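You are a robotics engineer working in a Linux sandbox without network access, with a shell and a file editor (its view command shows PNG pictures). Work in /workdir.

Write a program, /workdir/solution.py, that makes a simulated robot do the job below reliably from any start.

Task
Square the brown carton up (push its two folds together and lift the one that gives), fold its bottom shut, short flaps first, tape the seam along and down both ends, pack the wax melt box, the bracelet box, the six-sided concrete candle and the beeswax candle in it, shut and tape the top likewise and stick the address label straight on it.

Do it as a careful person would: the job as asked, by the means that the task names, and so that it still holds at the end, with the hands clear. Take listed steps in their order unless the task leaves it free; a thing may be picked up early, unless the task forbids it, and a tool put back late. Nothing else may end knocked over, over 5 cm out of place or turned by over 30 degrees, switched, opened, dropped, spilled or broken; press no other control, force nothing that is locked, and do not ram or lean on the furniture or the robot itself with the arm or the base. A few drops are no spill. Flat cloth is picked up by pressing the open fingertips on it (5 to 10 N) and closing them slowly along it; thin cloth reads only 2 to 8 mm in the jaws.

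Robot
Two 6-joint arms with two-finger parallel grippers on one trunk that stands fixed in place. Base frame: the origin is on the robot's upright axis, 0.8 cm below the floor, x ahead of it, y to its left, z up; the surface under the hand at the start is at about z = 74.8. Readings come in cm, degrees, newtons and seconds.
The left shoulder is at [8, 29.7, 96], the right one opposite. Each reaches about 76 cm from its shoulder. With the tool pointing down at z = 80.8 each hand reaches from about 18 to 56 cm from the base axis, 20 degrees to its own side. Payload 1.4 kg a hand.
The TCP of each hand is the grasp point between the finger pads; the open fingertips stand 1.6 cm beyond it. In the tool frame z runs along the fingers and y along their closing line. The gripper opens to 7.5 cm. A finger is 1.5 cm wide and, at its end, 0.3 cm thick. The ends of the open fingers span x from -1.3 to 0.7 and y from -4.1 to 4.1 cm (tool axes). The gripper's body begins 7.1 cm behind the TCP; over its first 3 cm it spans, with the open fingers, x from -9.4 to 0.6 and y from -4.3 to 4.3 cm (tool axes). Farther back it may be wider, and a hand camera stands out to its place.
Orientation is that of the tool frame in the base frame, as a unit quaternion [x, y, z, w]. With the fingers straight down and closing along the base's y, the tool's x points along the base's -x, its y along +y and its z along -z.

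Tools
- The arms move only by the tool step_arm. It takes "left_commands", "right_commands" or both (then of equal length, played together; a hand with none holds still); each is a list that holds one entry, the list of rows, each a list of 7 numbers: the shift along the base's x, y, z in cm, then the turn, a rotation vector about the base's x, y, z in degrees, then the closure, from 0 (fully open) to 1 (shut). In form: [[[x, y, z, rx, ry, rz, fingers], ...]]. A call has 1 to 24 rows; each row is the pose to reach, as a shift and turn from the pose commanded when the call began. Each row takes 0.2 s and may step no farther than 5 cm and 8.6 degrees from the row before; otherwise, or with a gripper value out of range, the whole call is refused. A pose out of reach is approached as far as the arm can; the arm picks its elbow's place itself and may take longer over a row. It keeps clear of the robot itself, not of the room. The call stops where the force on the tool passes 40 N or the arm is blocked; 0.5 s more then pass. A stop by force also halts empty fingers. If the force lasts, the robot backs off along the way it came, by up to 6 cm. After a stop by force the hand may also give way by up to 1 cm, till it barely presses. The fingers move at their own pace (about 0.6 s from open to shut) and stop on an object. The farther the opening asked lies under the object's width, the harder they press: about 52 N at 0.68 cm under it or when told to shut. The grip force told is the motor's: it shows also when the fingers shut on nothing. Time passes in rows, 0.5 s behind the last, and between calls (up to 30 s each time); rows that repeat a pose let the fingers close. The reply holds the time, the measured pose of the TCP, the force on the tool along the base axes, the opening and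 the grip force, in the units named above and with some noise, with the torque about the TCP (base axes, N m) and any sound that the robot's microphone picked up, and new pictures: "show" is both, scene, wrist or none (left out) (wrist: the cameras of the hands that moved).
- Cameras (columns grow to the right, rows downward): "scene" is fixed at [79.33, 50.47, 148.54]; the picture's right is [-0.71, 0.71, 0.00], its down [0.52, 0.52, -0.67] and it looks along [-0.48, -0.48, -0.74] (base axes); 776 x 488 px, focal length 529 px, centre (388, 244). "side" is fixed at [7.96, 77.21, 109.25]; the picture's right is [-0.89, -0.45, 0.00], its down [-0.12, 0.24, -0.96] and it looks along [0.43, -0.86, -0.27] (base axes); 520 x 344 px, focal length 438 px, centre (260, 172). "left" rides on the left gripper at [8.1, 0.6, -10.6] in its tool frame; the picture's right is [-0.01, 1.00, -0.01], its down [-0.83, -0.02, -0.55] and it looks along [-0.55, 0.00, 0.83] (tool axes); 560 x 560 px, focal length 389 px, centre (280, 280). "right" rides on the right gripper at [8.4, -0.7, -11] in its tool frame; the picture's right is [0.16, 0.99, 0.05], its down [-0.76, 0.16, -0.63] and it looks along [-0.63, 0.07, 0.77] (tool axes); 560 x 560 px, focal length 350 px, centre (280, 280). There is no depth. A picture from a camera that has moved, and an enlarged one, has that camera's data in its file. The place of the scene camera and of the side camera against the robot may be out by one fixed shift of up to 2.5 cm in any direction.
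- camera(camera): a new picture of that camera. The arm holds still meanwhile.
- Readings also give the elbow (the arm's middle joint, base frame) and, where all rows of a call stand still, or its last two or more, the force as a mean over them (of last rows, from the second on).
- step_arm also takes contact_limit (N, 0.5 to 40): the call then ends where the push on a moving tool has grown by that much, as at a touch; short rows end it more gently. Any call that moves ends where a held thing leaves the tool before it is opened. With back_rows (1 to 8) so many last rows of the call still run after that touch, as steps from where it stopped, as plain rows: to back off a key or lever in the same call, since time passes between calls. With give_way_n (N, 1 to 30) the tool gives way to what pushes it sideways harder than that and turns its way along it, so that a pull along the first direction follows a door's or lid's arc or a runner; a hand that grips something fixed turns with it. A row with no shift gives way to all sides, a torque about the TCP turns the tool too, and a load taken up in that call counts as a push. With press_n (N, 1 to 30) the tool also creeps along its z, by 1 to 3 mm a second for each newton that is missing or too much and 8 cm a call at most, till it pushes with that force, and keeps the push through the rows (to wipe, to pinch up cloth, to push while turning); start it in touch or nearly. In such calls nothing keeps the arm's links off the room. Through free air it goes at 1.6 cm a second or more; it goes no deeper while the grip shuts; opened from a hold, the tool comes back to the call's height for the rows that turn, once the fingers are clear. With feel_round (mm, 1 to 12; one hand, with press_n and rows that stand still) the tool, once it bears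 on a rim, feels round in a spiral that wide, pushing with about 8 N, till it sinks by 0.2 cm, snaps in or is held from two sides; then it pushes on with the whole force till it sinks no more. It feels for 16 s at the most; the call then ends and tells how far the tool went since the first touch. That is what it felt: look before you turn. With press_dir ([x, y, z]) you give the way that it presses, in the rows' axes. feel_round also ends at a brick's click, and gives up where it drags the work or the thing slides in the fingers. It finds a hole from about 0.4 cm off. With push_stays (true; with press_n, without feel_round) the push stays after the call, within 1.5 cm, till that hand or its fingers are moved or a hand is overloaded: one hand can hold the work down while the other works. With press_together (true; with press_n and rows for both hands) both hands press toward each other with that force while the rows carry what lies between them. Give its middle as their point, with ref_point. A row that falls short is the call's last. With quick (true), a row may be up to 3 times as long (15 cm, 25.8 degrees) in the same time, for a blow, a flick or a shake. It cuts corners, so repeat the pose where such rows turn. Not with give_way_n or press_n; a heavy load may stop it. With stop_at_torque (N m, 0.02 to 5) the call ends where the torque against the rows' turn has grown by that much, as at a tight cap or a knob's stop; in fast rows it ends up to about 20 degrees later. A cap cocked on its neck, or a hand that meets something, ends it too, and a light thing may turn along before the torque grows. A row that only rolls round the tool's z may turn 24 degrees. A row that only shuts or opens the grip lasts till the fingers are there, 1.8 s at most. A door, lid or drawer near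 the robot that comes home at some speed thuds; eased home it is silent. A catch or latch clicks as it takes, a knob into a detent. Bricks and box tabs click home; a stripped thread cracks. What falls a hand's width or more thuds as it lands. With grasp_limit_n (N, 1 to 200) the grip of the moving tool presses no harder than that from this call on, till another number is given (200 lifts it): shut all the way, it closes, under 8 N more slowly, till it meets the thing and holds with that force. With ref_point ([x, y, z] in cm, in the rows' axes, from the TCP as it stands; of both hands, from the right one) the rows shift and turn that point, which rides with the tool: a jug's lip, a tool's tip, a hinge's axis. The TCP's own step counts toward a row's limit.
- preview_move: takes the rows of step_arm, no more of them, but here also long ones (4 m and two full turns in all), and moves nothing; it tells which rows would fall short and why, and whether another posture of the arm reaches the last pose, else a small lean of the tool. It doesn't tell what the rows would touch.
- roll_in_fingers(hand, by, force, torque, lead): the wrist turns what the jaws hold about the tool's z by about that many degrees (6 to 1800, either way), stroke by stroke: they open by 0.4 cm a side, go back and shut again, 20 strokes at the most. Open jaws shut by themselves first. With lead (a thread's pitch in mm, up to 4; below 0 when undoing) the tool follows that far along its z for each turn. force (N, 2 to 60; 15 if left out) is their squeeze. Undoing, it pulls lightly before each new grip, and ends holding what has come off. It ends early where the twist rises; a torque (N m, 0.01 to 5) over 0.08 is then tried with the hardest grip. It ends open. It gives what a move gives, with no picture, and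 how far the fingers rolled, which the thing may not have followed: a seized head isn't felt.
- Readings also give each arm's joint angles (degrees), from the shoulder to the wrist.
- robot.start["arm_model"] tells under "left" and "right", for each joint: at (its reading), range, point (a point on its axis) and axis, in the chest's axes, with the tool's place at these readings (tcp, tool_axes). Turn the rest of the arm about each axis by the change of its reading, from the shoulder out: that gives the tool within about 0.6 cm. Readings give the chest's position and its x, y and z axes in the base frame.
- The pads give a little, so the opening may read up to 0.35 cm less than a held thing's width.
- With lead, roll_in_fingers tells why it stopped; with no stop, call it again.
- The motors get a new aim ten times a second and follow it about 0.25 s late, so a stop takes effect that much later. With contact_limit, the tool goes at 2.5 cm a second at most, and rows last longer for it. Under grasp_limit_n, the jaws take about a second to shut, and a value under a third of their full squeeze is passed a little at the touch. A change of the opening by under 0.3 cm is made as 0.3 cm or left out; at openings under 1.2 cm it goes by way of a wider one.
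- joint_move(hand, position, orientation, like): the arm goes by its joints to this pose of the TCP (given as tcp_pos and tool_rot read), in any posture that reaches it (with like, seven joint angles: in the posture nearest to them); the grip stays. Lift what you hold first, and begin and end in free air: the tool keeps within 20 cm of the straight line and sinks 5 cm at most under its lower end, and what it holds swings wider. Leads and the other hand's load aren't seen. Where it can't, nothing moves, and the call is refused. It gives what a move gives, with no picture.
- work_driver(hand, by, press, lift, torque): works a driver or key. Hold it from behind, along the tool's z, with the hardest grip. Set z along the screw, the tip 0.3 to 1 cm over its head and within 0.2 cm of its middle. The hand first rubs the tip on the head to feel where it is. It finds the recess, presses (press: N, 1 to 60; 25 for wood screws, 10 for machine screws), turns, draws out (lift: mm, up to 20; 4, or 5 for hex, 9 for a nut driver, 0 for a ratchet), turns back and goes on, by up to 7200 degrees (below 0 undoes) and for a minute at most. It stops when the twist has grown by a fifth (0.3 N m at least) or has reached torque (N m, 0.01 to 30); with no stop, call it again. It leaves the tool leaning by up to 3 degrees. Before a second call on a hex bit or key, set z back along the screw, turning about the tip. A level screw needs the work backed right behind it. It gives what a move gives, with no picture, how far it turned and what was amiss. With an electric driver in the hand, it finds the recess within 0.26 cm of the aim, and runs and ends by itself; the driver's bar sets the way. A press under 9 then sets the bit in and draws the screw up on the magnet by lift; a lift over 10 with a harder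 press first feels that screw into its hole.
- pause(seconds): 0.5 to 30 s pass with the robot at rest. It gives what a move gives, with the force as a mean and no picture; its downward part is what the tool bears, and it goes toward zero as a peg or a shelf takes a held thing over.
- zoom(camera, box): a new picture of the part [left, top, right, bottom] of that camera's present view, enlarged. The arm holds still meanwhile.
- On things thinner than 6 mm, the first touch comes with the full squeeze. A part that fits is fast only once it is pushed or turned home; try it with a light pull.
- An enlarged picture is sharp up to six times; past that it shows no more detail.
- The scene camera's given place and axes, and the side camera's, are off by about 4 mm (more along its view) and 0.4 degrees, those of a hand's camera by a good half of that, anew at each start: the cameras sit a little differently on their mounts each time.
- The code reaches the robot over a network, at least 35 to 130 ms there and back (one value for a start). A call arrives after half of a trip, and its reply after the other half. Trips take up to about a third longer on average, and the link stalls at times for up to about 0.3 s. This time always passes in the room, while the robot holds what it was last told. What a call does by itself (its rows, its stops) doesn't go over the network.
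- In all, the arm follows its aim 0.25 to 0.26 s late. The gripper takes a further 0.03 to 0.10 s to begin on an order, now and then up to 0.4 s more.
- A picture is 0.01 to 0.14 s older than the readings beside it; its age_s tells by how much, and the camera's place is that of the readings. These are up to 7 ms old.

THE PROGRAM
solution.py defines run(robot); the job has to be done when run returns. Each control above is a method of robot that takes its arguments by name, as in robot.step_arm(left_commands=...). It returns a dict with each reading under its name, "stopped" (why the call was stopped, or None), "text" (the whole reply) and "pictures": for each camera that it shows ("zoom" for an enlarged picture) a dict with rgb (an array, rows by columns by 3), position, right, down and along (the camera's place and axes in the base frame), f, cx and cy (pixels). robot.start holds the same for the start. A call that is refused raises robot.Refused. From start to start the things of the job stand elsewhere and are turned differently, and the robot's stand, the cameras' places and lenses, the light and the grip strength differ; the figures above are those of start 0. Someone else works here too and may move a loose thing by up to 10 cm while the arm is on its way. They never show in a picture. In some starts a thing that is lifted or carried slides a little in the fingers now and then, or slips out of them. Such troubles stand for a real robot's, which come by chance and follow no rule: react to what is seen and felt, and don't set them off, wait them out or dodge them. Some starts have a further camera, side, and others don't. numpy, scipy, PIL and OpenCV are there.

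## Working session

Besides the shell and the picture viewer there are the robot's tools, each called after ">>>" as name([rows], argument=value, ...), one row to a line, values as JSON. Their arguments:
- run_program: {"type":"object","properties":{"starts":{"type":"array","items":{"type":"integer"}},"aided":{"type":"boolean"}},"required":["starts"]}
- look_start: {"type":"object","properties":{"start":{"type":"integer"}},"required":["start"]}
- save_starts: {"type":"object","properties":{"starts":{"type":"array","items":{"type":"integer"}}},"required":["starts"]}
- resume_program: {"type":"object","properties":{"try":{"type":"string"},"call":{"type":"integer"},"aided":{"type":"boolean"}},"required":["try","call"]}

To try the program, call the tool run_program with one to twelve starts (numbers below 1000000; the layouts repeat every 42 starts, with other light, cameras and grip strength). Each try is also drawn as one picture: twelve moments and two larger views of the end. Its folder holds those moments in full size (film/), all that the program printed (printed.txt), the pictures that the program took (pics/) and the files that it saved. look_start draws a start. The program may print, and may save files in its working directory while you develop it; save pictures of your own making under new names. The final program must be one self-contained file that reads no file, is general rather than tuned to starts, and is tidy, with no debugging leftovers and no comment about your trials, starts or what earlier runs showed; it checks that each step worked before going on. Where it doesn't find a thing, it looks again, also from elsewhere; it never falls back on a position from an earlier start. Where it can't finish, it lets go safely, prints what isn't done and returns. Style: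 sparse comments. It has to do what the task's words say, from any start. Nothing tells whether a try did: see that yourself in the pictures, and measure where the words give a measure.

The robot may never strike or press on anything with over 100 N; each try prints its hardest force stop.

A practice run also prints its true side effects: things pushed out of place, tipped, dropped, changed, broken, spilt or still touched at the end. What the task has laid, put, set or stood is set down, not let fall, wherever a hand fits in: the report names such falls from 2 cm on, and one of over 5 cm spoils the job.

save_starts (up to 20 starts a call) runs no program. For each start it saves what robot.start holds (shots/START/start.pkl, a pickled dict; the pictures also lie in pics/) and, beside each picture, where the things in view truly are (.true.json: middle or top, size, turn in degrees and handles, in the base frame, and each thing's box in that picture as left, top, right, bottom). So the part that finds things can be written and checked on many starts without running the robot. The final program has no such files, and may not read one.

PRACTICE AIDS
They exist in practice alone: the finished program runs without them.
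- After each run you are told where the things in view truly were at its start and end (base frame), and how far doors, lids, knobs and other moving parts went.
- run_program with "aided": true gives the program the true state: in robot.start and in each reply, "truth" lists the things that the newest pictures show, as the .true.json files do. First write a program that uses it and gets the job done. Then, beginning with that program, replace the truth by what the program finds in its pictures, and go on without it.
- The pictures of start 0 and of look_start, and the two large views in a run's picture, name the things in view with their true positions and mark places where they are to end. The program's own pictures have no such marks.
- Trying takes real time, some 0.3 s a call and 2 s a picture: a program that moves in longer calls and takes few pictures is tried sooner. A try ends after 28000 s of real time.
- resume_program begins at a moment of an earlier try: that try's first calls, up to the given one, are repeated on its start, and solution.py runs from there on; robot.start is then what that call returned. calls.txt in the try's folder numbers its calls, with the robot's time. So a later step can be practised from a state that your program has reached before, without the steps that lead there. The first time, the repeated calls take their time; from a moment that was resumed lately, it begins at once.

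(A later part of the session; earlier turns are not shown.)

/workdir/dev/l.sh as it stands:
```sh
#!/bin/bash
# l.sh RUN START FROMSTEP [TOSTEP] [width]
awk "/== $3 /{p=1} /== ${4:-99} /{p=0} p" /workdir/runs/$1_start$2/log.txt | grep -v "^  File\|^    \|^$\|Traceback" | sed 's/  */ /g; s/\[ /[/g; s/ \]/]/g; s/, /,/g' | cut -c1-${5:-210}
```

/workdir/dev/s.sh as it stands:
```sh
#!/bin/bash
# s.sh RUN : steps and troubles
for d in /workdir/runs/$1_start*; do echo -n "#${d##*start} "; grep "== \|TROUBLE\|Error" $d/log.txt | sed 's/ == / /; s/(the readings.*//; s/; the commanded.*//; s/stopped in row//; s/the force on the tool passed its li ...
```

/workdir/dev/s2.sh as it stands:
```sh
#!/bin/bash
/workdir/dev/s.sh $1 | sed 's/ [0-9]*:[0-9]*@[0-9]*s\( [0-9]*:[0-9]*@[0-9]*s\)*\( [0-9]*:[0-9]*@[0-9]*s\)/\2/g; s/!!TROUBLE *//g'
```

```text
truly, at the start (base frame, cm): brown carton middle [38.3, 5.1, 74.2], turned -98.0 degrees; wax melt box middle [57.2, -0.5, 75.3], turned 13.0 degrees; brown carton inside top [33.6, 5.7, 81.8], turned -98.0 degrees; bracelet box middle [50.2, 20.3, 75.5], turned -119.0 degrees; six-sided concrete candle middle [38.5, 39.3, 76.3], turned 176.0 degrees; beeswax candle middle [37.9, 28.3, 78.1], turned -151.0 degrees; address label middle [44.6, -47.2, 81.5], turned -96.0 degrees; brown carton back bottom flap middle [27.2, -8.5, 75.1], turned to 0.0 degrees (shut 90.0, open 0.0); brown carton back wall middle [36.3, -9.8, 75.1], turned to 178.0 degrees (shut 90.0, open 0.0); brown carton front bottom flap middle [29.3, 6.3, 74.2], turned to 0.0 degrees (shut 90.0, open 0.0); brown carton left bottom flap middle [30.0, 9.2, 74.8], turned to 0.0 degrees (shut 90.0, open 0.0); brown carton back top flap middle [45.3, -11.0, 75.1],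 turned to 0.0 degrees (shut 90.0, open 0.0); brown carton left wall middle [38.7, 8.1, 74.8], turned to 2.0 degrees (shut 90.0, open 0.0); brown carton front top flap middle [47.4, 3.8, 74.2], turned to 0.0 degrees (shut 90.0, open 0.0); brown carton left top flap middle [47.4, 6.9, 74.8], turned to 0.0 degrees (shut 90.0, open 0.0); red tape gun middle [38.7, -32.0, 76.9], turned 9.0 degrees
truly, at the end (base frame, cm): brown carton middle [45.4, 7.7, 79.5], turned 39.0 degrees; wax melt box middle [55.6, 4.9, 76.0], turned -143.0 degrees; brown carton inside top [50.3, 1.7, 74.8], turned 39.0 degrees; bracelet box middle [55.4, 5.4, 79.0], turned 39.0 degrees; six-sided concrete candle middle [46.5, -3.7, 77.0], turned -171.0 degrees; beeswax candle middle [48.9, 2.5, 78.6], turned -118.0 degrees; address label middle [51.2, -0.9, 85.0], turned -50.0 degrees; red tape gun middle [38.7, -32.1, 76.9], turned 8.0 degrees; label feeder middle [47.2, -47.5, 77.7], turned -96.0 degrees
truly, parts that move: brown carton back bottom flap turns from 90 (shut) to 0 (open) degrees: 0 at the start, -12.9 to 91.2 on the way, 90 at the end; brown carton back wall turns from 90 (shut) to 0 (open) degrees: 178 at the start, 48.2 to 178 on the way, 92.6 at the end; brown carton front bottom flap turns from 90 (shut) to 0 (open) degrees: 0 at the start, -1.5 to 91 on the way, 90 at the end; brown carton left bottom flap turns from 90 (shut) to 0 (open) degrees: 0 at the start, 0 to 151.9 on the way, 89.7 at the end; brown carton back top flap turns from 90 (shut) to 0 (open) degrees: 0 at the start, -2.4 to 90.3 on the way, 90.3 at the end; brown carton left wall turns from 90 (shut) to 0 (open) degrees: 2 at the start, 2 to 131.8 on the way, 87.4 at the end; brown carton front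 top flap turns from 90 (shut) to 0 (open) degrees: 0 at the start, -11.2 to 90.3 on the way, 90.2 at the end; brown carton left top flap turns from 90 (shut) to 0 (open) degrees: 0 at the start, -114.4 to 101 on the way, 89.9 at the end
cpu 131 s, 347 MB

start 154: the program ran to its end; ended at 1193 s after 590 calls; force stops 0; side effects: none; picture: runs/092_start154/film.png
truly, at the start (base frame, cm): brown carton middle [42.0, 3.9, 73.4], turned -100.0 degrees; wax melt box middle [55.5, 19.2, 74.6], turned 23.0 degrees; brown carton inside top [37.3, 4.7, 81.1], turned -100.0 degrees; bracelet box middle [60.4, 35.8, 74.8], turned 122.0 degrees; six-sided concrete candle middle [44.0, 31.8, 75.3], turned 170.0 degrees; beeswax candle middle [36.9, 41.0, 76.9], turned -49.0 degrees; address label middle [52.4, -47.2, 80.8], turned -91.0 degrees; brown carton back bottom flap middle [30.3, -9.2, 74.3], turned to 0.0 degrees (shut 90.0, open 0.0); brown carton right bottom flap middle [30.1, -12.2, 73.7], turned to -0.0 degrees (shut 90.0, open 0.0); brown carton front bottom flap middle [33.0, 5.5, 73.4], turned to 0.0 degrees (shut 90.0, open 0.0); brown carton back wall middle [39.3, -10.9, 74.3], turned to 178.0 degrees (shut 90.0, open 0.0); brown carton left bottom flap middle [33.9, 8.4, 74.1], turned to 0.0 degrees (shut 90.0, open 0.0); brown carton right wall middle [38.7, -13.8, 73.7], turned to 2.0 degrees (shut 90.0, open 0.0); brown carton left wall middle [42.5, 6.9, 74.1], turned to 2.0 degrees (shut 90.0, open 0.0); brown carton back top flap middle [48.3, -12.5, 74.3], turned to 0.0 degrees (shut 90.0, open 0.0); brown carton front top flap middle [51.0, 2.2, 73.4], turned to 0.0 degrees (shut 90.0, open 0.0)
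truly, at the end (base frame, cm): brown carton middle [44.3, 5.8, 78.7], turned 34.0 degrees; wax melt box middle [53.4, 3.0, 75.3], turned -146.0 degrees; brown carton inside top [48.5, -0.5, 74.0], turned 34.0 degrees; bracelet box middle [53.4, 3.6, 78.1], turned -144.0 degrees; six-sided concrete candle middle [43.5, -6.0, 76.0], turned 119.0 degrees; beeswax candle middle [47.0, 0.2, 77.4], turned -23.0 degrees; address label middle [48.9, -3.7, 84.2], turned -55.0 degrees; red tape gun middle [48.4, -33.1, 76.2], turned 18.0 degrees; label feeder middle [55.0, -47.3, 77.0], turned -91.0 degrees; brown carton left wall middle [39.7, -6.5, 78.7], turned to 89.5 degrees (shut 90.0, open 0.0)
truly, parts that move: brown carton back bottom flap turns from 90 (shut) to 0 (open) degrees: 0 at the start, -12.1 to 90.6 on the way, 90 at the end; brown carton right bottom flap turns from 90 (shut) to 0 (open) degrees: -0 at the start, -0 to 150.5 on the way, 89.7 at the end; brown carton front bottom flap turns from 90 (shut) to 0 (open) degrees: 0 at the start, -0.1 to 90.6 on the way, 90 at the end; brown carton back wall turns from 90 (shut) to 0 (open) degrees: 178 at the start, 45 to 178 on the way, 90.5 at the end; brown carton left bottom flap turns from 90 (shut) to 0 (open) degrees: 0 at the start, 0 to 150.1 on the way, 89.7 at the end; brown carton right wall turns from 90 (shut) to 0 (open) degrees: 2 at the start, 2 to 135 on the way, 89.5 at the end; brown carton left wall turns from 90 (shut) to 0 (open) degrees: 2 at the start, 2 to 135 on the way, 89.5 at the end; brown carton back top flap turns from 90 (shut) to 0 (open) degrees: 0 at the start, -1.4 to 90.3 on the way, 90.3 at the end
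cpu 81 s, 359 MB

start 155: the program ran to its end; ended at 1719 s after 895 calls; force stops 0; side effects: none; picture: runs/092_start155/film.png
truly, at the start (base frame, cm): brown carton middle [35.5, 12.7, 73.2], turned -82.0 degrees; wax melt box middle [57.2, 16.8, 74.3], turned -52.0 degrees; brown carton inside top [30.8, 12.0, 80.9], turned -82.0 degrees; bracelet box middle [57.6, 32.4, 74.5], turned -115.0 degrees; six-sided concrete candle middle [30.3, 33.2, 75.3], turned 44.0 degrees; beeswax candle middle [54.6, 48.7, 76.9], turned -80.0 degrees; address label middle [65.0, -33.4, 80.6], turned -117.0 degrees; brown carton back bottom flap middle [28.6, -3.4, 74.1], turned to 0.0 degrees (shut 90.0, open 0.0); brown carton right bottom flap middle [29.5, -6.4, 73.5], turned to -0.0 degrees (shut 90.0, open 0.0); brown carton back wall middle [37.7, -2.1, 74.1], turned to 178.0 degrees (shut 90.0, open 0.0); brown carton right wall middle [38.1, -5.1, 73.5], turned to 2.0 degrees (shut 90.0, open 0.0); brown carton front bottom flap middle [26.5, 11.4, 73.2], turned to 0.0 degrees (shut 90.0, open 0.0); brown carton left bottom flap middle [26.4, 14.4, 73.9], turned to 0.0 degrees (shut 90.0, open 0.0); brown carton left wall middle [35.1, 15.7, 73.9], turned to 2.0 degrees (shut 90.0, open 0.0); brown carton back top flap middle [46.7, -0.8, 74.1], turned to 0.0 degrees (shut 90.0, open 0.0); brown carton right top flap middle [46.8, -3.8, 73.5], turned to -0.0 degrees (shut 90.0, open 0.0)
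truly, at the end (base frame, cm): brown carton middle [43.3, 5.2, 78.5], turned 37.0 degrees; wax melt box middle [52.7, 2.8, 75.0], turned 37.0 degrees; brown carton inside top [47.9, -0.9, 73.8], turned 37.0 degrees; bracelet box middle [52.8, 3.1, 77.6], turned 37.0 degrees; six-sided concrete candle middle [43.1, -6.4, 76.0], turned 7.0 degrees; beeswax candle middle [46.2, -0.2, 77.3], turned 167.0 degrees; address label middle [65.0, -33.4, 80.6], turned -117.0 degrees; red tape gun middle [35.0, 29.3, 75.8], turned 179.0 degrees; brown carton left wall middle [39.3, -7.3, 78.5], turned to 89.9 degrees (shut 90.0, open 0.0); brown carton left top flap middle [42.4, -5.0, 83.7], turned to 87.1 degrees (shut 90.0, open 0.0)
truly, parts that move: brown carton back bottom flap turns from 90 (shut) to 0 (open) degrees: 0 at the start, -12.4 to 91 on the way, 90 at the end; brown carton right bottom flap turns from 90 (shut) to 0 (open) degrees: -0 at the start, -0 to 154.2 on the way, 89.7 at the end; brown carton back wall turns from 90 (shut) to 0 (open) degrees: 178 at the start, 45.5 to 178 on the way, 90.1 at the end; brown carton right wall turns from 90 (shut) to 0 (open) degrees: 2 at the start, 2 to 134.5 on the way, 89.9 at the end; brown carton front bottom flap turns from 90 (shut) to 0 (open) degrees: 0 at the start, -1 to 90.8 on the way, 90 at the end; brown carton left bottom flap turns from 90 (shut) to 0 (open) degrees: 0 at the start, 0 to 150.4 on the way, 89.7 at the end; brown carton left wall turns from 90 (shut) to 0 (open) degrees: 2 at the start, 2 to 134.5 on the way, 89.9 at the end; brown carton back top flap turns from 90 (shut) to 0 (open) degrees: 0 at the start, -0.9 to 90.3 on the way, 51.8 at the end
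FAILED 14 tape Failed('the tape gun was not found')
cpu 232 s, 347 MB

start 156: the program ran to its end; ended at 1168 s after 631 calls; force stops 0; side effects: none; picture: runs/092_start156/film.png
truly, at the start (base frame, cm): brown carton middle [34.2, 6.5, 74.8], turned -74.0 degrees; wax melt box middle [33.6, 42.3, 75.9], turned 24.0 degrees; brown carton inside top [29.7, 5.2, 82.5], turned -74.0 degrees; bracelet box middle [42.3, 27.0, 76.1], turned -84.0 degrees; six-sided concrete candle middle [20.8, 41.1, 76.6], turned -131.0 degrees; beeswax candle middle [27.6, 19.0, 78.2], turned -36.0 degrees; address label middle [60.0, -30.5, 82.2], turned -82.0 degrees; brown carton back bottom flap middle [29.6, -10.4, 75.7], turned to 0.0 degrees (shut 90.0, open 0.0); brown carton front bottom flap middle [25.5, 4.0, 74.8], turned to 0.0 degrees (shut 90.0, open 0.0); brown carton left bottom flap middle [25.0, 7.0, 75.5], turned to 0.0 degrees (shut 90.0, open 0.0); brown carton right bottom flap middle [30.8, -13.2, 75.1], turned to -0.0 degrees (shut 90.0, open 0.0); brown carton back wall middle [38.4, -7.9, 75.7], turned to 178.0 degrees (shut 90.0, open 0.0); brown carton left wall middle [33.4, 9.4, 75.5], turned to 2.0 degrees (shut 90.0, open 0.0); brown carton right wall middle [39.2, -10.8, 75.1], turned to 2.0 degrees (shut 90.0, open 0.0); brown carton left top flap middle [41.8, 11.8, 75.5], turned to 0.0 degrees (shut 90.0, open 0.0); brown carton back top flap middle [47.2, -5.4, 75.7], turned to 0.0 degrees (shut 90.0, open 0.0)
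truly, at the end (base frame, cm): brown carton middle [41.0, 22.3, 87.5], turned -169.0 degrees; wax melt box middle [33.6, 42.3, 75.9], turned 24.0 degrees; brown carton inside top [42.5, 14.8, 92.3], turned -169.0 degrees; bracelet box middle [47.7, 42.0, 76.1], turned -60.0 degrees; six-sided concrete candle middle [20.8, 41.1, 76.6], turned -131.0 degrees; beeswax candle middle [28.3, 26.1, 78.2], turned -37.0 degrees; address label middle [60.0, -30.5, 82.2], turned -82.0 degrees; brown carton front bottom flap middle [41.6, 19.3, 95.1], turned to 53.5 degrees (shut 90.0, open 0.0); brown carton right bottom flap middle [36.0, 13.6, 92.3], turned to 91.9 degrees (shut 90.0, open 0.0); brown carton right wall middle [32.3, 12.8, 87.5], turned to 92.0 degrees (shut 90.0, open 0.0); brown carton front top flap middle [41.1, 22.2, 78.4], turned to 2.0 degrees (shut 90.0, open 0.0); brown carton left bottom flap middle [49.5, 16.0, 92.4], turned to 91.5 degrees (shut 90.0, open 0.0); brown carton back bottom flap middle [43.9, 10.3, 95.1], turned to 53.6 degrees (shut 90.0, open 0.0); brown carton right top flap middle [32.3, 12.8, 78.8], turned to -0.0 degrees (shut 90.0, open 0.0); brown carton left wall middle [53.2, 16.8, 87.5], turned to 92.0 degrees (shut 90.0, open 0.0); brown carton back wall middle [44.5, 7.3, 87.5], turned to 88.0 degrees (shut 90.0, open 0.0)
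truly, parts that move: brown carton back bottom flap turns from 90 (shut) to 0 (open) degrees: 0 at the start, -11.3 to 90.9 on the way, 53.6 at the end; brown carton front bottom flap turns from 90 (shut) to 0 (open) degrees: 0 at the start, 0 to 90.8 on the way, 53.5 at the end; brown carton left bottom flap turns from 90 (shut) to 0 (open) degrees: 0 at the start, 0 to 151.9 on the way, 91.5 at the end; brown carton right bottom flap turns from 90 (shut) to 0 (open) degrees: -0 at the start, -0 to 152.5 on the way, 91.9 at the end; brown carton back wall turns from 90 (shut) to 0 (open) degrees: 178 at the start, 45 to 178 on the way, 88 at the end; brown carton left wall turns from 90 (shut) to 0 (open) degrees: 2 at the start, 2 to 135 on the way, 92 at the end; brown carton right wall turns from 90 (shut) to 0 (open) degrees: 2 at the start, 2 to 135 on the way, 92 at the end; brown carton left top flap turns from 90 (shut) to 0 (open) degrees: 0 at the start, 0 to 2.7 on the way, 1.3 at the end
FAILED 7 tape Failed('the tape gun was not found')
cpu 195 s, 347 MB

start 157: the program ran to its end; ended at 1293 s after 633 calls; force stops 0; side effects: none; picture: runs/092_start157/film.png
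truly, at the start (base frame, cm): brown carton middle [46.6, 3.6, 75.1], turned -92.0 degrees; wax melt box middle [54.0, 29.8, 76.3], turned 82.0 degrees; brown carton inside top [41.9, 3.8, 82.8], turned -92.0 degrees; bracelet box middle [34.5, 25.4, 76.5], turned -162.0 degrees; six-sided concrete candle middle [62.5, 29.4, 77.3], turned 60.0 degrees; beeswax candle middle [44.1, 25.6, 79.0], turned 72.0 degrees; address label middle [61.0, -45.4, 82.4], turned -76.0 degrees; brown carton back bottom flap middle [36.9, -11.0, 76.0], turned to 0.0 degrees (shut 90.0, open 0.0); brown carton right bottom flap middle [37.1, -14.0, 75.4], turned to -0.0 degrees (shut 90.0, open 0.0); brown carton front bottom flap middle [37.5, 4.0, 75.1], turned to 0.0 degrees (shut 90.0, open 0.0); brown carton left bottom flap middle [38.0, 7.0, 75.8], turned to 0.0 degrees (shut 90.0, open 0.0); brown carton back wall middle [46.0, -11.4, 76.0], turned to 178.0 degrees (shut 90.0, open 0.0); brown carton right wall middle [45.9, -14.4, 75.4], turned to 2.0 degrees (shut 90.0, open 0.0); brown carton left wall middle [46.7, 6.6, 75.8], turned to 2.0 degrees (shut 90.0, open 0.0); brown carton back top flap middle [55.1, -11.7, 76.0], turned to 0.0 degrees (shut 90.0, open 0.0); brown carton right top flap middle [54.6, -14.7, 75.4], turned to -0.0 degrees (shut 90.0, open 0.0)
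truly, at the end (base frame, cm): brown carton middle [43.3, 5.6, 80.4], turned 33.0 degrees; wax melt box middle [53.1, 1.9, 77.0], turned 32.0 degrees; brown carton inside top [47.5, -0.8, 75.7], turned 33.0 degrees; bracelet box middle [53.4, 1.6, 79.8], turned 33.0 degrees; six-sided concrete candle middle [42.8, -5.6, 78.0], turned 62.0 degrees; beeswax candle middle [46.2, 0.2, 79.6], turned 95.0 degrees; address label middle [47.6, -4.0, 85.9], turned -57.0 degrees; brown carton left wall middle [38.8, -6.5, 80.4], turned to 88.1 degrees (shut 90.0, open 0.0); label feeder middle [63.6, -44.8, 78.7], turned -76.0 degrees; brown carton left top flap middle [41.9, -4.3, 85.3], turned to 90.0 degrees (shut 90.0, open 0.0)
truly, parts that move: brown carton back bottom flap turns from 90 (shut) to 0 (open) degrees: 0 at the start, -13 to 90.6 on the way, 90 at the end; brown carton right bottom flap turns from 90 (shut) to 0 (open) degrees: -0 at the start, -0 to 156.2 on the way, 89.7 at the end; brown carton front bottom flap turns from 90 (shut) to 0 (open) degrees: 0 at the start, -1.5 to 90.4 on the way, 90 at the end; brown carton left bottom flap turns from 90 (shut) to 0 (open) degrees: 0 at the start, 0 to 145.2 on the way, 89.7 at the end; brown carton back wall turns from 90 (shut) to 0 (open) degrees: 178 at the start, 49.7 to 178 on the way, 91.9 at the end; brown carton right wall turns from 90 (shut) to 0 (open) degrees: 2 at the start, 2 to 130.3 on the way, 88.1 at the end; brown carton left wall turns from 90 (shut) to 0 (open) degrees: 2 at the start, 2 to 130.3 on the way, 88.1 at the end; brown carton back top flap turns from 90 (shut) to 0 (open) degrees: 0 at the start, -8.3 to 90.3 on the way, 90.3 at the end
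cpu 84 s, 346 MB
```

```bash
cd /workdir && dev/s2.sh 092 2>&1 | cut -c1-260 | head -70
```

```text
#125 7:205@435s [244 512s the tape did not run off in one piece] 17:640@1333s 
#140 17:595@1214s 
#147 10:304@671s [413 844s the beeswax candle is not where it was set down] 17:602@1280s [611 1294s 6 (right hand): the held thing left the tool] 
#148 14:541@1099s [580 1173s the tape did not run off in one piece] 17:697@1407s 
#149 17:591@1241s 
#150 17:637@1279s [646 1292s 7 (right hand): the held thing left the tool] 
#152 17:653@1304s 
#153 7:228@464s [270 550s the tape did not run off in one piece] [345 712s 7 (right hand): the held thing left the tool] [363 743s 6 (right hand): the held thing left the tool] [438 889s the tape did not run off in one piece] [518 1042s the tape did not run of
#154 17:572@1167s 
#155 10:308@640s [318 661s 6 (left hand): the held thing left the tool] 14:530@1062s [537 1074s 5 (right hand): the held thing left the tool] [612 1214s the tape gun was not found] [682 1338s the tape gun was not found] [752 1465s the tape gun was not found] [
#156 7:242@496s [287 578s the tape did not run off in one piece] [345 664s the tape gun was not found] [416 786s the tape gun was not found] [487 911s the tape gun was not found] [558 1034s the tape gun was not found] [628 1152s the tape gun was not found] 
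#157 17:616@1268s 
```

```bash
cd /workdir && dev/l.sh 092 155 13 15 230 | head -120
```

```text
516 1038s == 13 take_gun
517 1040s look:850 R[38.5 -42.1 89.5] F[6 -2 2] w0.00 m20 C[44.2,4.4,78.5] y35 t90 w90/90 B90,-,90,90 T90,90,90,90 
519 1040s see tape gun 0.69 [43.92 -36.37 75.93 299.23 0. 0. 1.] ERR(old)[0. 0. 0.] -1
520 1046s pick:1234 R[39.7 -32.7 79.6] F[2 0 1] w5.01 m19 C[44.2,4.4,78.5] y35 t90 w90/90 B90,-,-,90 T90,90,90,90 
521 1046s see tape gun 0.59 [44.33 -36.64 75.93 299.37 0. 0. 1.] ERR[0.4 -0.2 0.] -1
521 1046s see tape gun 0.66 [44.09 -36.42 75.93 299.3 0. 0. 1.] ERR[0.2 -0. 0.] -1
522 1049s pick:1240 R[39.9 -32.9 74.1] F[-2 -1 3] w5.01 m17 C[44.2,4.4,78.5] y35 t90 w90/90 B90,-,-,90 T90,90,90,90 
522 1049s down 0.049965633116258346
523 1049s see tape gun 0.48 [44.14 -36.66 75.93 298.92 0. 0. 1.] ERR[0.2 -0.3 0.] -1
524 1051s take:1203 R[39.9 -33. 74.1] F[0 1 2] w2.18 m17 C[44.2,4.4,78.5] y35 t90 w90/90 B90,-,-,90 T90,90,90,90 
525 1052s pick:1246 R[40.4 -33.2 80.3] F[0 0 -7] w2.13 m20 C[44.2,4.4,78.5] y35 t90 w90/90 B90,-,-,90 T90,90,90,90 
527 1061s take_gun:1905 R[49.1 0.3 101.5] F[-11 -1 -6] w2.13 m22 C[44.2,4.4,78.5] y35 t90 w90/90 B90,-,-,90 T90,90,90,90 
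529 1061s inhand tape gun 0.18 [-0.5 -0.1 0.2 -0. 11.4 0.3] ERR[2.9 -2.7 0.1] 38
530 1062s == 14 tape
531 1063s roll:1925 R[49.1 0.3 101.5] F[-12 -2 -5] w2.13 m23 C[44.2,4.4,78.5] y35 t90 w90/90 B90,-,-,90 T90,90,90,90 
531 1063s roller [15.4 -1.2 3.6] 35 true [13.9 6.8 3.9] 35 17 95 f [1 2 -1] [0. 0.7 0.]
532 1065s roll:1925 R[49.1 3.5 99.] F[8 1 -3] w2.13 m33 C[44.2,4.4,78.5] y35 t90 w90/90 B90,-,-,90 T90,90,90,90 
532 1065s roller [15. 0.4 -0.6] 43 true [14.3 8.1 -0.2] 43 14 98 f [1 1 -1] [0. 0.5 0.]
533 1067s roll:1925 R[51.2 5.1 97.5] F[-12 -4 -5] w2.13 m24 C[44.2,4.4,78.5] y35 t90 w90/90 B90,-,-,90 T90,90,90,90 
533 1067s roller [14.5 -0.1 -3.8] 53 true [15.2 7. -3.] 51 11 100 f [1 2 -3] [0. 0.5 0.]
534 1068s run_tape:1937 L[48.4 -4.7 83.2] F[-4 2 24] w0.00 m27 C[44.2,4.4,78.5] y35 t90 w90/90 B90,-,-,90 T90,90,90,90 
535 1070s roll:1925 R[50.1 4.6 96.7] F[-6 0 -5] w2.13 m19 C[44.2,4.4,78.5] y35 t90 w90/90 B90,-,-,90 T90,90,90,90 
535 1070s roller [10.6 0.7 -5.9] 62 true [11.9 7. -4.7] 58 14 103 f [-3 1 -2] [-1.6 0.1 0.]
536 1072s roll:1925 R[49.6 3.1 98.] F[4 6 -8] w2.16 m24 C[44.1,4.4,78.5] y35 t90 w90/90 B90,-,-,90 T90,90,90,90 
536 1072s roller [9.9 -0.5 -4.3] 59 true [12.1 6.8 -3.] 54 16 105 f [-7 1 2] [-2. 0.4 0.]
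537 1074s roll:1925 !!STOP stopped in row 5 (right hand): the held thing left the tool; the commanded pose is now the measured one R[46.9 2.1 99.8] F[2 1 1] w0.00 m30 gap0.1 C[44.2,4.3,78.5] y35 t90 w90/90 B90,-,90,90 T89,89,85,85
537 1074s !!TROUBLE stopped in row 5 (right hand): the held thing left the tool; the commanded pose is now the measured one
538 1075s release:1214 R[46.9 2.1 99.8] F[-3 0 -2] w4.00 m30 gap2.2 C[44.2,4.3,78.5] y35 t90 w90/90 B90,-,90,90 T89,89,85,85 
539 1078s withdraw:2364 R[44.3 0.4 112.3] F[-4 0 -4] w4.00 m10 C[44.2,4.3,78.5] y35 t90 w90/90 B90,-,90,90 T89,89,85,85 
540 1081s withdraw:2364 L[45.8 -0.4 92.1] F[4 -4 -3] w0.00 m14 C[44.2,4.3,78.5] y35 t90 w90/90 B90,-,90,- T87,87,52,52 
542 1085s look:850 L[38. 8.1 95.4] F[3 -3 -2] w0.00 m14 C[44.2,4.3,78.5] y35 t90 w90/90 B90,-,90,- T87,87,52,52 
545 1088s look:850 R[51.5 -13.3 96.] F[-4 0 2] w4.00 m11 C[44.2,4.3,78.5] y35 t90 w90/90 B90,-,90,90 T87,87,52,52 
547 1088s watch 0.62 [48.5 -1.9 73. 35. 90. 52. 86.4 53. 86.9 90.] ERR[-0.1 0.1 0.2] 0 C[44.2,4.3,78.5] y35 t90 w90/90 B90,-,90,90 T87,87,52,52
549 1096s lower_right_flap:1823 R[48.8 -9.4 89.9] F[11 3 2] w0.00 m10 C[44.2,4.3,78.5] y35 t90 w90/90 B90,-,-,90 T87,87,52,52 
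550 1100s lower_right_flap:1824 R[47.4 -7.3 83.7] F[2 -1 25] w0.00 m19 C[44.2,4.3,78.5] y35 t90 w90/90 B90,-,90,90 T90,90,52,90 
551 1102s look:850 L[45.2 9.6 94.8] F[-5 3 -2] w0.00 m8 C[44.2,4.3,78.5] y35 t90 w90/90 B90,-,90,90 T90,90,52,90 
553 1102s watch 0.61 [48.4 -2. 73. 35.2 89.5 49.1 89.4 91. 112.8 90.] ERR[-0.1 0.1 0.2] 0 C[44.2,4.3,78.5] y35 t90 w90/90 B90,-,90,90 T90,90,52,90
554 1106s fold_left_flap:1832 L[40.8 6.4 90.4] F[0 1 3] w0.00 m15 C[44.2,4.3,78.5] y35 t90 w90/90 B90,-,90,90 T90,90,52,90 
555 1111s fold_left_flap:1834 L[48.1 -4. 87.6] F[-4 4 4] w0.00 m20 gap0.7 C[44.2,4.3,78.5] y35 t90 w90/90 B90,-,90,90 T90,90,63,90 
556 1116s fold_left_flap:1837 L[48.5 -4.6 83.5] F[0 0 18] w0.00 m29 gap1.3 C[44.2,4.3,78.5] y35 t90 w90/90 B90,-,90,90 T90,90,87,90 
557 1120s fold_left_flap:1838 R[49. -10.9 93.8] F[9 0 1] w0.00 m19 C[44.2,4.3,78.5] y35 t90 w90/90 B90,-,90,90 T90,90,87,90 
558 1121s fold_left_flap:1839 L[48.2 -4.8 83.5] F[2 -2 17] w0.00 m27 C[44.2,4.3,78.5] y35 t90 w90/90 B90,-,90,90 T90,90,90,90 
559 1123s look:850 R[45.7 -11.3 96.8] F[4 2 -1] w0.00 m12 C[44.2,4.3,78.5] y35 t90 w90/90 B90,-,90,90 T90,90,90,90 
561 1123s watch 0.58 [48.8 -2. 73. 35.2 89.8 90.5 113. 90.2 111.7 90.] ERR[0.2 0. 0.2] 0 C[44.2,4.3,78.5] y35 t90 w90/90 B90,-,90,90 T90,90,90,90
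562 1126s look:850 R[50.8 -7.1 94.4] F[-8 -4 -2] w0.00 m12 C[44.2,4.3,78.5] y35 t90 w90/90 B90,-,90,90 T90,90,90,90 
564 1126s see tape gun 0.27 [38.81 -2.29 75.93 215.25 0. 0. 1.] ERR(old)[-13. -9.6 -19.7] -16
565 1131s look:850 R[40.3 -17.2 90.6] F[6 2 0] w0.00 m18 C[44.2,4.3,78.5] y35 t90 w90/90 B90,-,90,90 T90,90,90,90 
567 1133s look:850 R[58.7 -13.5 87.4] F[-9 -4 -1] w0.00 m31 C[44.2,4.3,78.5] y35 t90 w90/90 B90,-,90,90 T90,90,90,90 
569 1136s look:850 R[29.8 -2.6 93.1] F[5 4 2] w0.00 m13 C[44.2,4.3,78.5] y35 t90 w90/90 B90,-,90,90 T90,90,90,90 
571 1141s look:850 R[57.5 6. 89.8] F[-7 -2 1] w0.00 m17 C[44.2,4.3,78.5] y35 t90 w90/90 B90,-,-,90 T90,90,90,90 
573 1148s look:850 R[39.4 -16. 85.5] F[0 0 1] w0.00 m19 C[44.2,4.3,78.5] y35 t90 w90/90 B90,-,90,90 T90,90,90,90 
575 1149s look:850 R[50.8 -18.9 88.] F[1 -1 -2] w0.00 m21 C[44.2,4.3,78.5] y35 t90 w90/90 B90,-,90,90 T90,90,90,90 
577 1153s look:850 R[28.3 1.8 94.5] F[-1 0 3] w0.00 m23 C[44.2,4.3,78.5] y35 t90 w90/90 B90,-,90,90 T90,90,90,90 
579 1157s look:850 R[53.8 1.2 94.3] F[-7 -1 0] w0.00 m19 C[44.2,4.3,78.5] y35 t90 w90/90 B90,-,90,90 T90,90,90,90 
581 1163s look:850 R[35. -33.4 90.7] F[4 0 -1] w0.00 m11 C[44.2,4.3,78.5] y35 t90 w90/90 B90,-,90,90 T90,90,90,90 
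583 1165s look:850 R[48.8 -24.4 93.7] F[-8 -1 -2] w0.00 m14 C[44.2,4.3,78.5] y35 t90 w90/90 B90,-,90,90 T90,90,90,90 
585 1168s look:850 R[30.8 -19.7 90.3] F[6 0 0] w0.00 m19 C[44.2,4.3,78.5] y35 t90 w90/90 B90,-,90,90 T90,90,90,90 
587 1170s look:850 R[56. -21.4 90.7] F[2 0 1] w0.00 m21 C[44.2,4.3,78.5] y35 t90 w90/90 B90,-,90,90 T90,90,90,90 
589 1177s look:850 R[36.8 -36.1 93.1] F[8 -2 1] w0.00 m12 C[44.2,4.3,78.5] y35 t90 w90/90 B90,-,90,90 T90,90,90,90 
591 1179s look:850 R[51.6 -42.7 90.4] F[-8 4 -1] w0.00 m18 C[44.2,4.3,78.5] y35 t90 w90/90 B90,-,90,90 T90,90,90,90 
593 1182s look:850 R[36.8 -20.4 87.9] F[0 0 1] w0.00 m13 C[44.2,4.3,78.5] y35 t90 w90/90 B90,-,90,90 T90,90,90,90 
595 1184s look:850 R[54. -21.4 89.4] F[4 -1 1] w0.00 m17 C[44.2,4.3,78.5] y35 t90 w90/90 B90,-,90,90 T90,90,90,90 
597 1190s look:850 R[35.7 -38.2 88.] F[7 0 -1] w0.00 m9 C[44.2,4.3,78.5] y35 t90 w90/90 B90,-,90,90 T90,90,90,90 
599 1193s look:850 R[54.1 -36.5 90.1] F[-8 2 -2] w0.00 m12 C[44.2,4.3,78.5] y35 t90 w90/90 B90,-,90,90 T90,90,90,90 
601 1196s look:850 R[32.3 -18.8 89.6] F[5 0 1] w0.00 m35 C[44.2,4.3,78.5] y35 t90 w90/90 B90,-,90,90 T90,90,90,90 
603 1199s look:850 R[55.7 -19.1 92.] F[-9 0 -1] w0.00 m36 C[44.2,4.3,78.5] y35 t90 w90/90 B90,-,90,90 T90,90,90,90 
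605 1205s look:850 R[40.1 -39.3 90.] F[6 -2 1] w0.00 m16 C[44.2,4.3,78.5] y35 t90 w90/90 B90,-,90,90 T90,90,90,90 
607 1207s look:850 R[60.4 -34.2 89.3] F[-10 0 -1] w0.00 m17 C[44.2,4.3,78.5] y35 t90 w90/90 B90,-,90,90 T90,90,90,90 
609 1211s look:850 R[33.2 -9.1 89.9] F[3 4 0] w0.00 m19 C[44.2,4.3,78.5] y35 t90 w90/90 B90,-,90,90 T90,90,90,90 
611 1214s look:850 R[52.1 -9.5 95.1] F[-8 0 -2] w0.00 m14 C[44.2,4.3,78.5] y35 t90 w90/90 B90,-,90,90 T90,90,90,90 
612 1214s !!TROUBLE the tape gun was not found
613 1222s withdraw:2364 L[45. -0.1 91.] F[3 -3 -3] w0.00 m14 C[43.3,5.2,78.5] y37 t90 w90/90 B90,-,90,- T87,87,52,52 
614 1226s look:850 L[38.9 7.1 96.9] F[0 1 -3] w0.00 m14 C[43.3,5.2,78.5] y37 t90 w90/90 B90,-,-,90 T87,87,52,52 
616 1227s look:850 R[43.6 -5.8 98.4] F[6 2 0] w0.00 m34 C[43.3,5.2,78.5] y37 t90 w90/90 B90,-,90,- T87,87,52,52 
618 1227s watch 0.61 [48. -0.9 73. 37.1 90.2 51.4 86.7 52.2 87.2 90.] ERR[0.1 -0. 0.2] 0 C[43.3,5.2,78.5] y37 t90 w90/90 B90,-,90,- T87,87,52,52
619 1233s lower_right_flap:1823 R[49. -8.8 90.2] F[-11 -3 -3] w0.00 m8 C[43.3,5.2,78.5] y37 t90 w90/90 B90,-,-,90 T87,87,52,52 
620 1237s lower_right_flap:1824 R[47.1 -6.5 83.7] F[-2 -5 25] w0.00 m18 C[43.3,5.2,78.5] y37 t90 w90/90 B90,-,90,90 T90,90,52,90 
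621 1238s look:850 L[41.1 9.2 95.9] F[1 -1 -3] w0.00 m16 C[43.3,5.2,78.5] y37 t90 w90/90 B90,-,90,90 T90,90,52,90 
623 1238s watch 0.63 [47.8 -0.9 73. 37. 89.8 51.1 103.1 91.4 111.7 90.] ERR[-0.1 0. 0.2] 0 C[43.3,5.2,78.5] y37 t90 w90/90 B90,-,90,90 T90,90,52,90
624 1243s fold_left_flap:1832 L[39.8 7.3 90.4] F[1 -2 3] w0.00 m11 C[43.3,5.2,78.5] y37 t90 w90/90 B90,-,90,90 T90,90,52,90 
625 1248s fold_left_flap:1834 L[47.5 -3.1 87.6] F[-4 4 4] w0.00 m17 gap0.8 C[43.3,5.2,78.5] y37 t90 w90/90 B90,-,90,90 T90,90,62,90 
626 1253s fold_left_flap:1837 L[47.8 -3.5 83.6] F[0 0 14] w0.00 m26 gap1.6 C[43.3,5.2,78.5] y37 t90 w90/90 B90,-,90,90 T90,90,87,90 
627 1256s fold_left_flap:1838 R[49. -10. 93.7] F[9 0 0] w0.00 m17 C[43.3,5.2,78.5] y37 t90 w90/90 B90,-,90,90 T90,90,87,90 
628 1258s fold_left_flap:1839 L[47.5 -3.7 83.5] F[-2 2 18] w0.00 m24 C[43.3,5.2,78.5] y37 t90 w90/90 B90,-,90,90 T90,90,89,90 
629 1261s look:850 R[45.2 -9.2 98.1] F[4 2 0] w0.00 m15 C[43.3,5.2,78.5] y37 t90 w90/90 B90,-,90,90 T90,90,89,90 
631 1261s watch 0.57 [48.2 -1. 73. 37.2 89.7 89.7 102.7 89.8 118.6 90.] ERR[0.2 -0.1 0.2] 0 C[43.3,5.2,78.5] y37 t90 w90/90 B90,-,90,90 T90,90,89,90
632 1264s look:850 R[46.3 -32.3 87.6] F[0 0 3] w0.00 m17 C[43.3,5.2,78.5] y37 t90 w90/90 B90,-,90,90 T90,90,89,90 
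634 1264s see tape gun 0.18 [62.13 -30.71 75.93 288.38 0. 0. 1.] ERR(old)[10.3 -38. -19.7] -33
635 1268s look:850 R[35.2 -38.8 90.1] F[6 -1 0] w0.00 m30 C[43.3,5.2,78.5] y37 t90 w90/90 B90,-,90,90 T90,90,89,90 
637 1270s look:850 R[52.8 -36.1 87.8] F[-4 0 0] w0.00 m33 C[43.3,5.2,78.5] y37 t90 w90/90 B90,-,90,90 T90,90,90,90 
639 1272s look:850 R[37. -24. 93.1] F[6 2 1] w0.00 m16 C[43.3,5.2,78.5] y37 t90 w90/90 B90,-,90,90 T90,90,90,90 
641 1274s look:850 R[50.4 -23.4 89.3] F[-7 -2 -1] w0.00 m23 C[43.3,5.2,78.5] y37 t90 w90/90 B90,-,90,90 T90,90,90,90 
643 1279s look:850 R[32.3 -31. 90.6] F[6 2 0] w0.00 m27 C[43.3,5.2,78.5] y37 t90 w90/90 B90,-,90,90 T90,90,90,90 
645 1281s look:850 R[48.4 -33.8 89.5] F[-2 0 1] w0.00 m29 C[43.3,5.2,78.5] y37 t90 w90/90 B90,-,90,90 T90,90,90,90 
647 1283s look:850 R[31.6 -25.5 91.5] F[5 0 1] w0.00 m29 C[43.3,5.2,78.5] y37 t90 w90/90 B90,-,90,90 T90,90,90,90 
649 1286s look:850 R[48. -22.3 91.3] F[-7 0 -2] w0.00 m30 C[43.3,5.2,78.5] y37 t90 w90/90 B90,-,90,90 T90,90,90,90 
651 1290s look:850 R[38.5 -35.1 95.] F[3 0 -3] w0.00 m13 C[43.3,5.2,78.5] y37 t90 w90/90 B90,-,90,90 T90,90,90,90 
653 1292s look:850 R[49.2 -47.7 90.9] F[-7 7 0] w0.00 m15 C[43.3,5.2,78.5] y37 t90 w90/90 B90,-,90,90 T90,90,90,90 
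655 1295s look:850 R[38.5 -14.4 90.] F[7 -1 -2] w0.00 m9 C[43.3,5.2,78.5] y37 t90 w90/90 B90,-,90,90 T90,90,90,90 
657 1297s look:850 R[55.2 -15.4 94.5] F[-12 0 -3] w0.00 m11 C[43.3,5.2,78.5] y37 t90 w90/90 B90,-,90,90 T90,90,90,90 
659 1303s look:850 R[38.2 -41.8 91.1] F[7 -3 1] w0.00 m13 C[43.3,5.2,78.5] y37 t90 w90/90 B90,-,90,90 T90,90,90,90 
661 1305s look:850 R[50.1 -38.2 91.1] F[8 -2 0] w0.00 m20 C[43.3,5.2,78.5] y37 t90 w90/90 B90,-,90,90 T90,90,90,90 
663 1308s look:850 R[33.1 -30.7 92.6] F[2 0 1] w0.00 m10 C[43.3,5.2,78.5] y37 t90 w90/90 B90,-,90,90 T90,90,90,90 
665 1310s look:850 R[55.5 -14. 91.7] F[-8 -1 0] w0.00 m15 C[43.3,5.2,78.5] y37 t90 w90/90 B90,-,90,90 T90,90,90,90 
667 1317s look:850 R[37.7 -43. 88.2] F[7 -3 0] w0.00 m14 C[43.3,5.2,78.5] y37 t90 w90/90 B90,-,90,90 T90,90,90,90 
669 1319s look:850 R[55.1 -38.3 90.8] F[-7 2 0] w0.00 m20 C[43.3,5.2,78.5] y37 t90 w90/90 B90,-,90,90 T90,90,90,90 
671 1322s look:850 R[41. -23.2 87.3] F[-4 2 3] w0.00 m22 C[43.3,5.2,78.5] y37 t90 w90/90 B90,-,90,90 T90,90,90,90 
673 1324s look:850 R[55.7 -25.3 89.4] F[-8 2 1] w0.00 m26 C[43.3,5.2,78.5] y37 t90 w90/90 B90,-,90,90 T90,90,90,90 
675 1330s look:850 R[31.7 -48.4 93.] F[3 -6 0] w0.00 m25 C[43.3,5.2,78.5] y37 t90 w90/90 B90,-,90,90 T90,90,90,90 
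677 1332s look:850 R[50.3 -42. 93.4] F[-5 4 -1] w0.00 m30 C[43.3,5.2,78.5] y37 t90 w90/90 B90,-,90,90 T90,90,90,90 
679 1335s look:850 R[38.2 -21. 87.6] F[-1 1 2] w0.00 m24 C[43.3,5.2,78.5] y37 t90 w90/90 B90,-,90,90 T90,90,90,90 
681 1338s look:850 R[55.6 -15.9 91.7] F[-9 0 1] w0.00 m25 C[43.3,5.2,78.5] y37 t90 w90/90 B90,-,90,90 T90,90,90,90 
682 1338s !!TROUBLE the tape gun was not found
683 1344s withdraw:2364 L[46. -1.2 90.4] F[2 -3 -4] w0.00 m17 C[43.3,5.2,78.5] y37 t90 w90/90 B90,-,90,- T87,87,52,52 
684 1348s look:850 L[36.3 4.9 97.3] F[2 0 -4] w0.00 m18 C[43.3,5.2,78.5] y37 t90 w90/90 B90,-,-,90 T87,87,50,51 
686 1350s look:850 R[43.1 -11.6 96.6] F[8 0 0] w0.00 m36 C[43.3,5.2,78.5] y37 t90 w90/90 B90,-,90,90 T87,87,50,51 
688 1350s watch 0.59 [47.9 -0.9 73. 37.2 90.1 50.1 87.2 51.4 117.4 90.] ERR[-0.1 0. 0.2] 0 C[43.3,5.2,78.5] y37 t90 w90/90 B90,-,90,90 T87,87,50,51
689 1356s lower_right_flap:1823 R[48.7 -8.5 90.2] F[-4 -1 -1] w0.00 m9 C[43.3,5.2,78.5] y37 t90 w90/90 B90,-,-,90 T87,87,50,51 
690 1360s lower_right_flap:1824 R[47. -6.3 83.7] F[-3 -3 25] w0.00 m18 C[43.3,5.2,78.5] y37 t90 w90/90 B90,-,90,90 T90,90,50,90 
691 1361s look:850 L[41.8 7.7 91.7] F[3 -4 -1] w0.00 m24 C[43.3,5.2,78.5] y37 t90 w90/90 B90,-,90,90 T90,90,50,90 
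```

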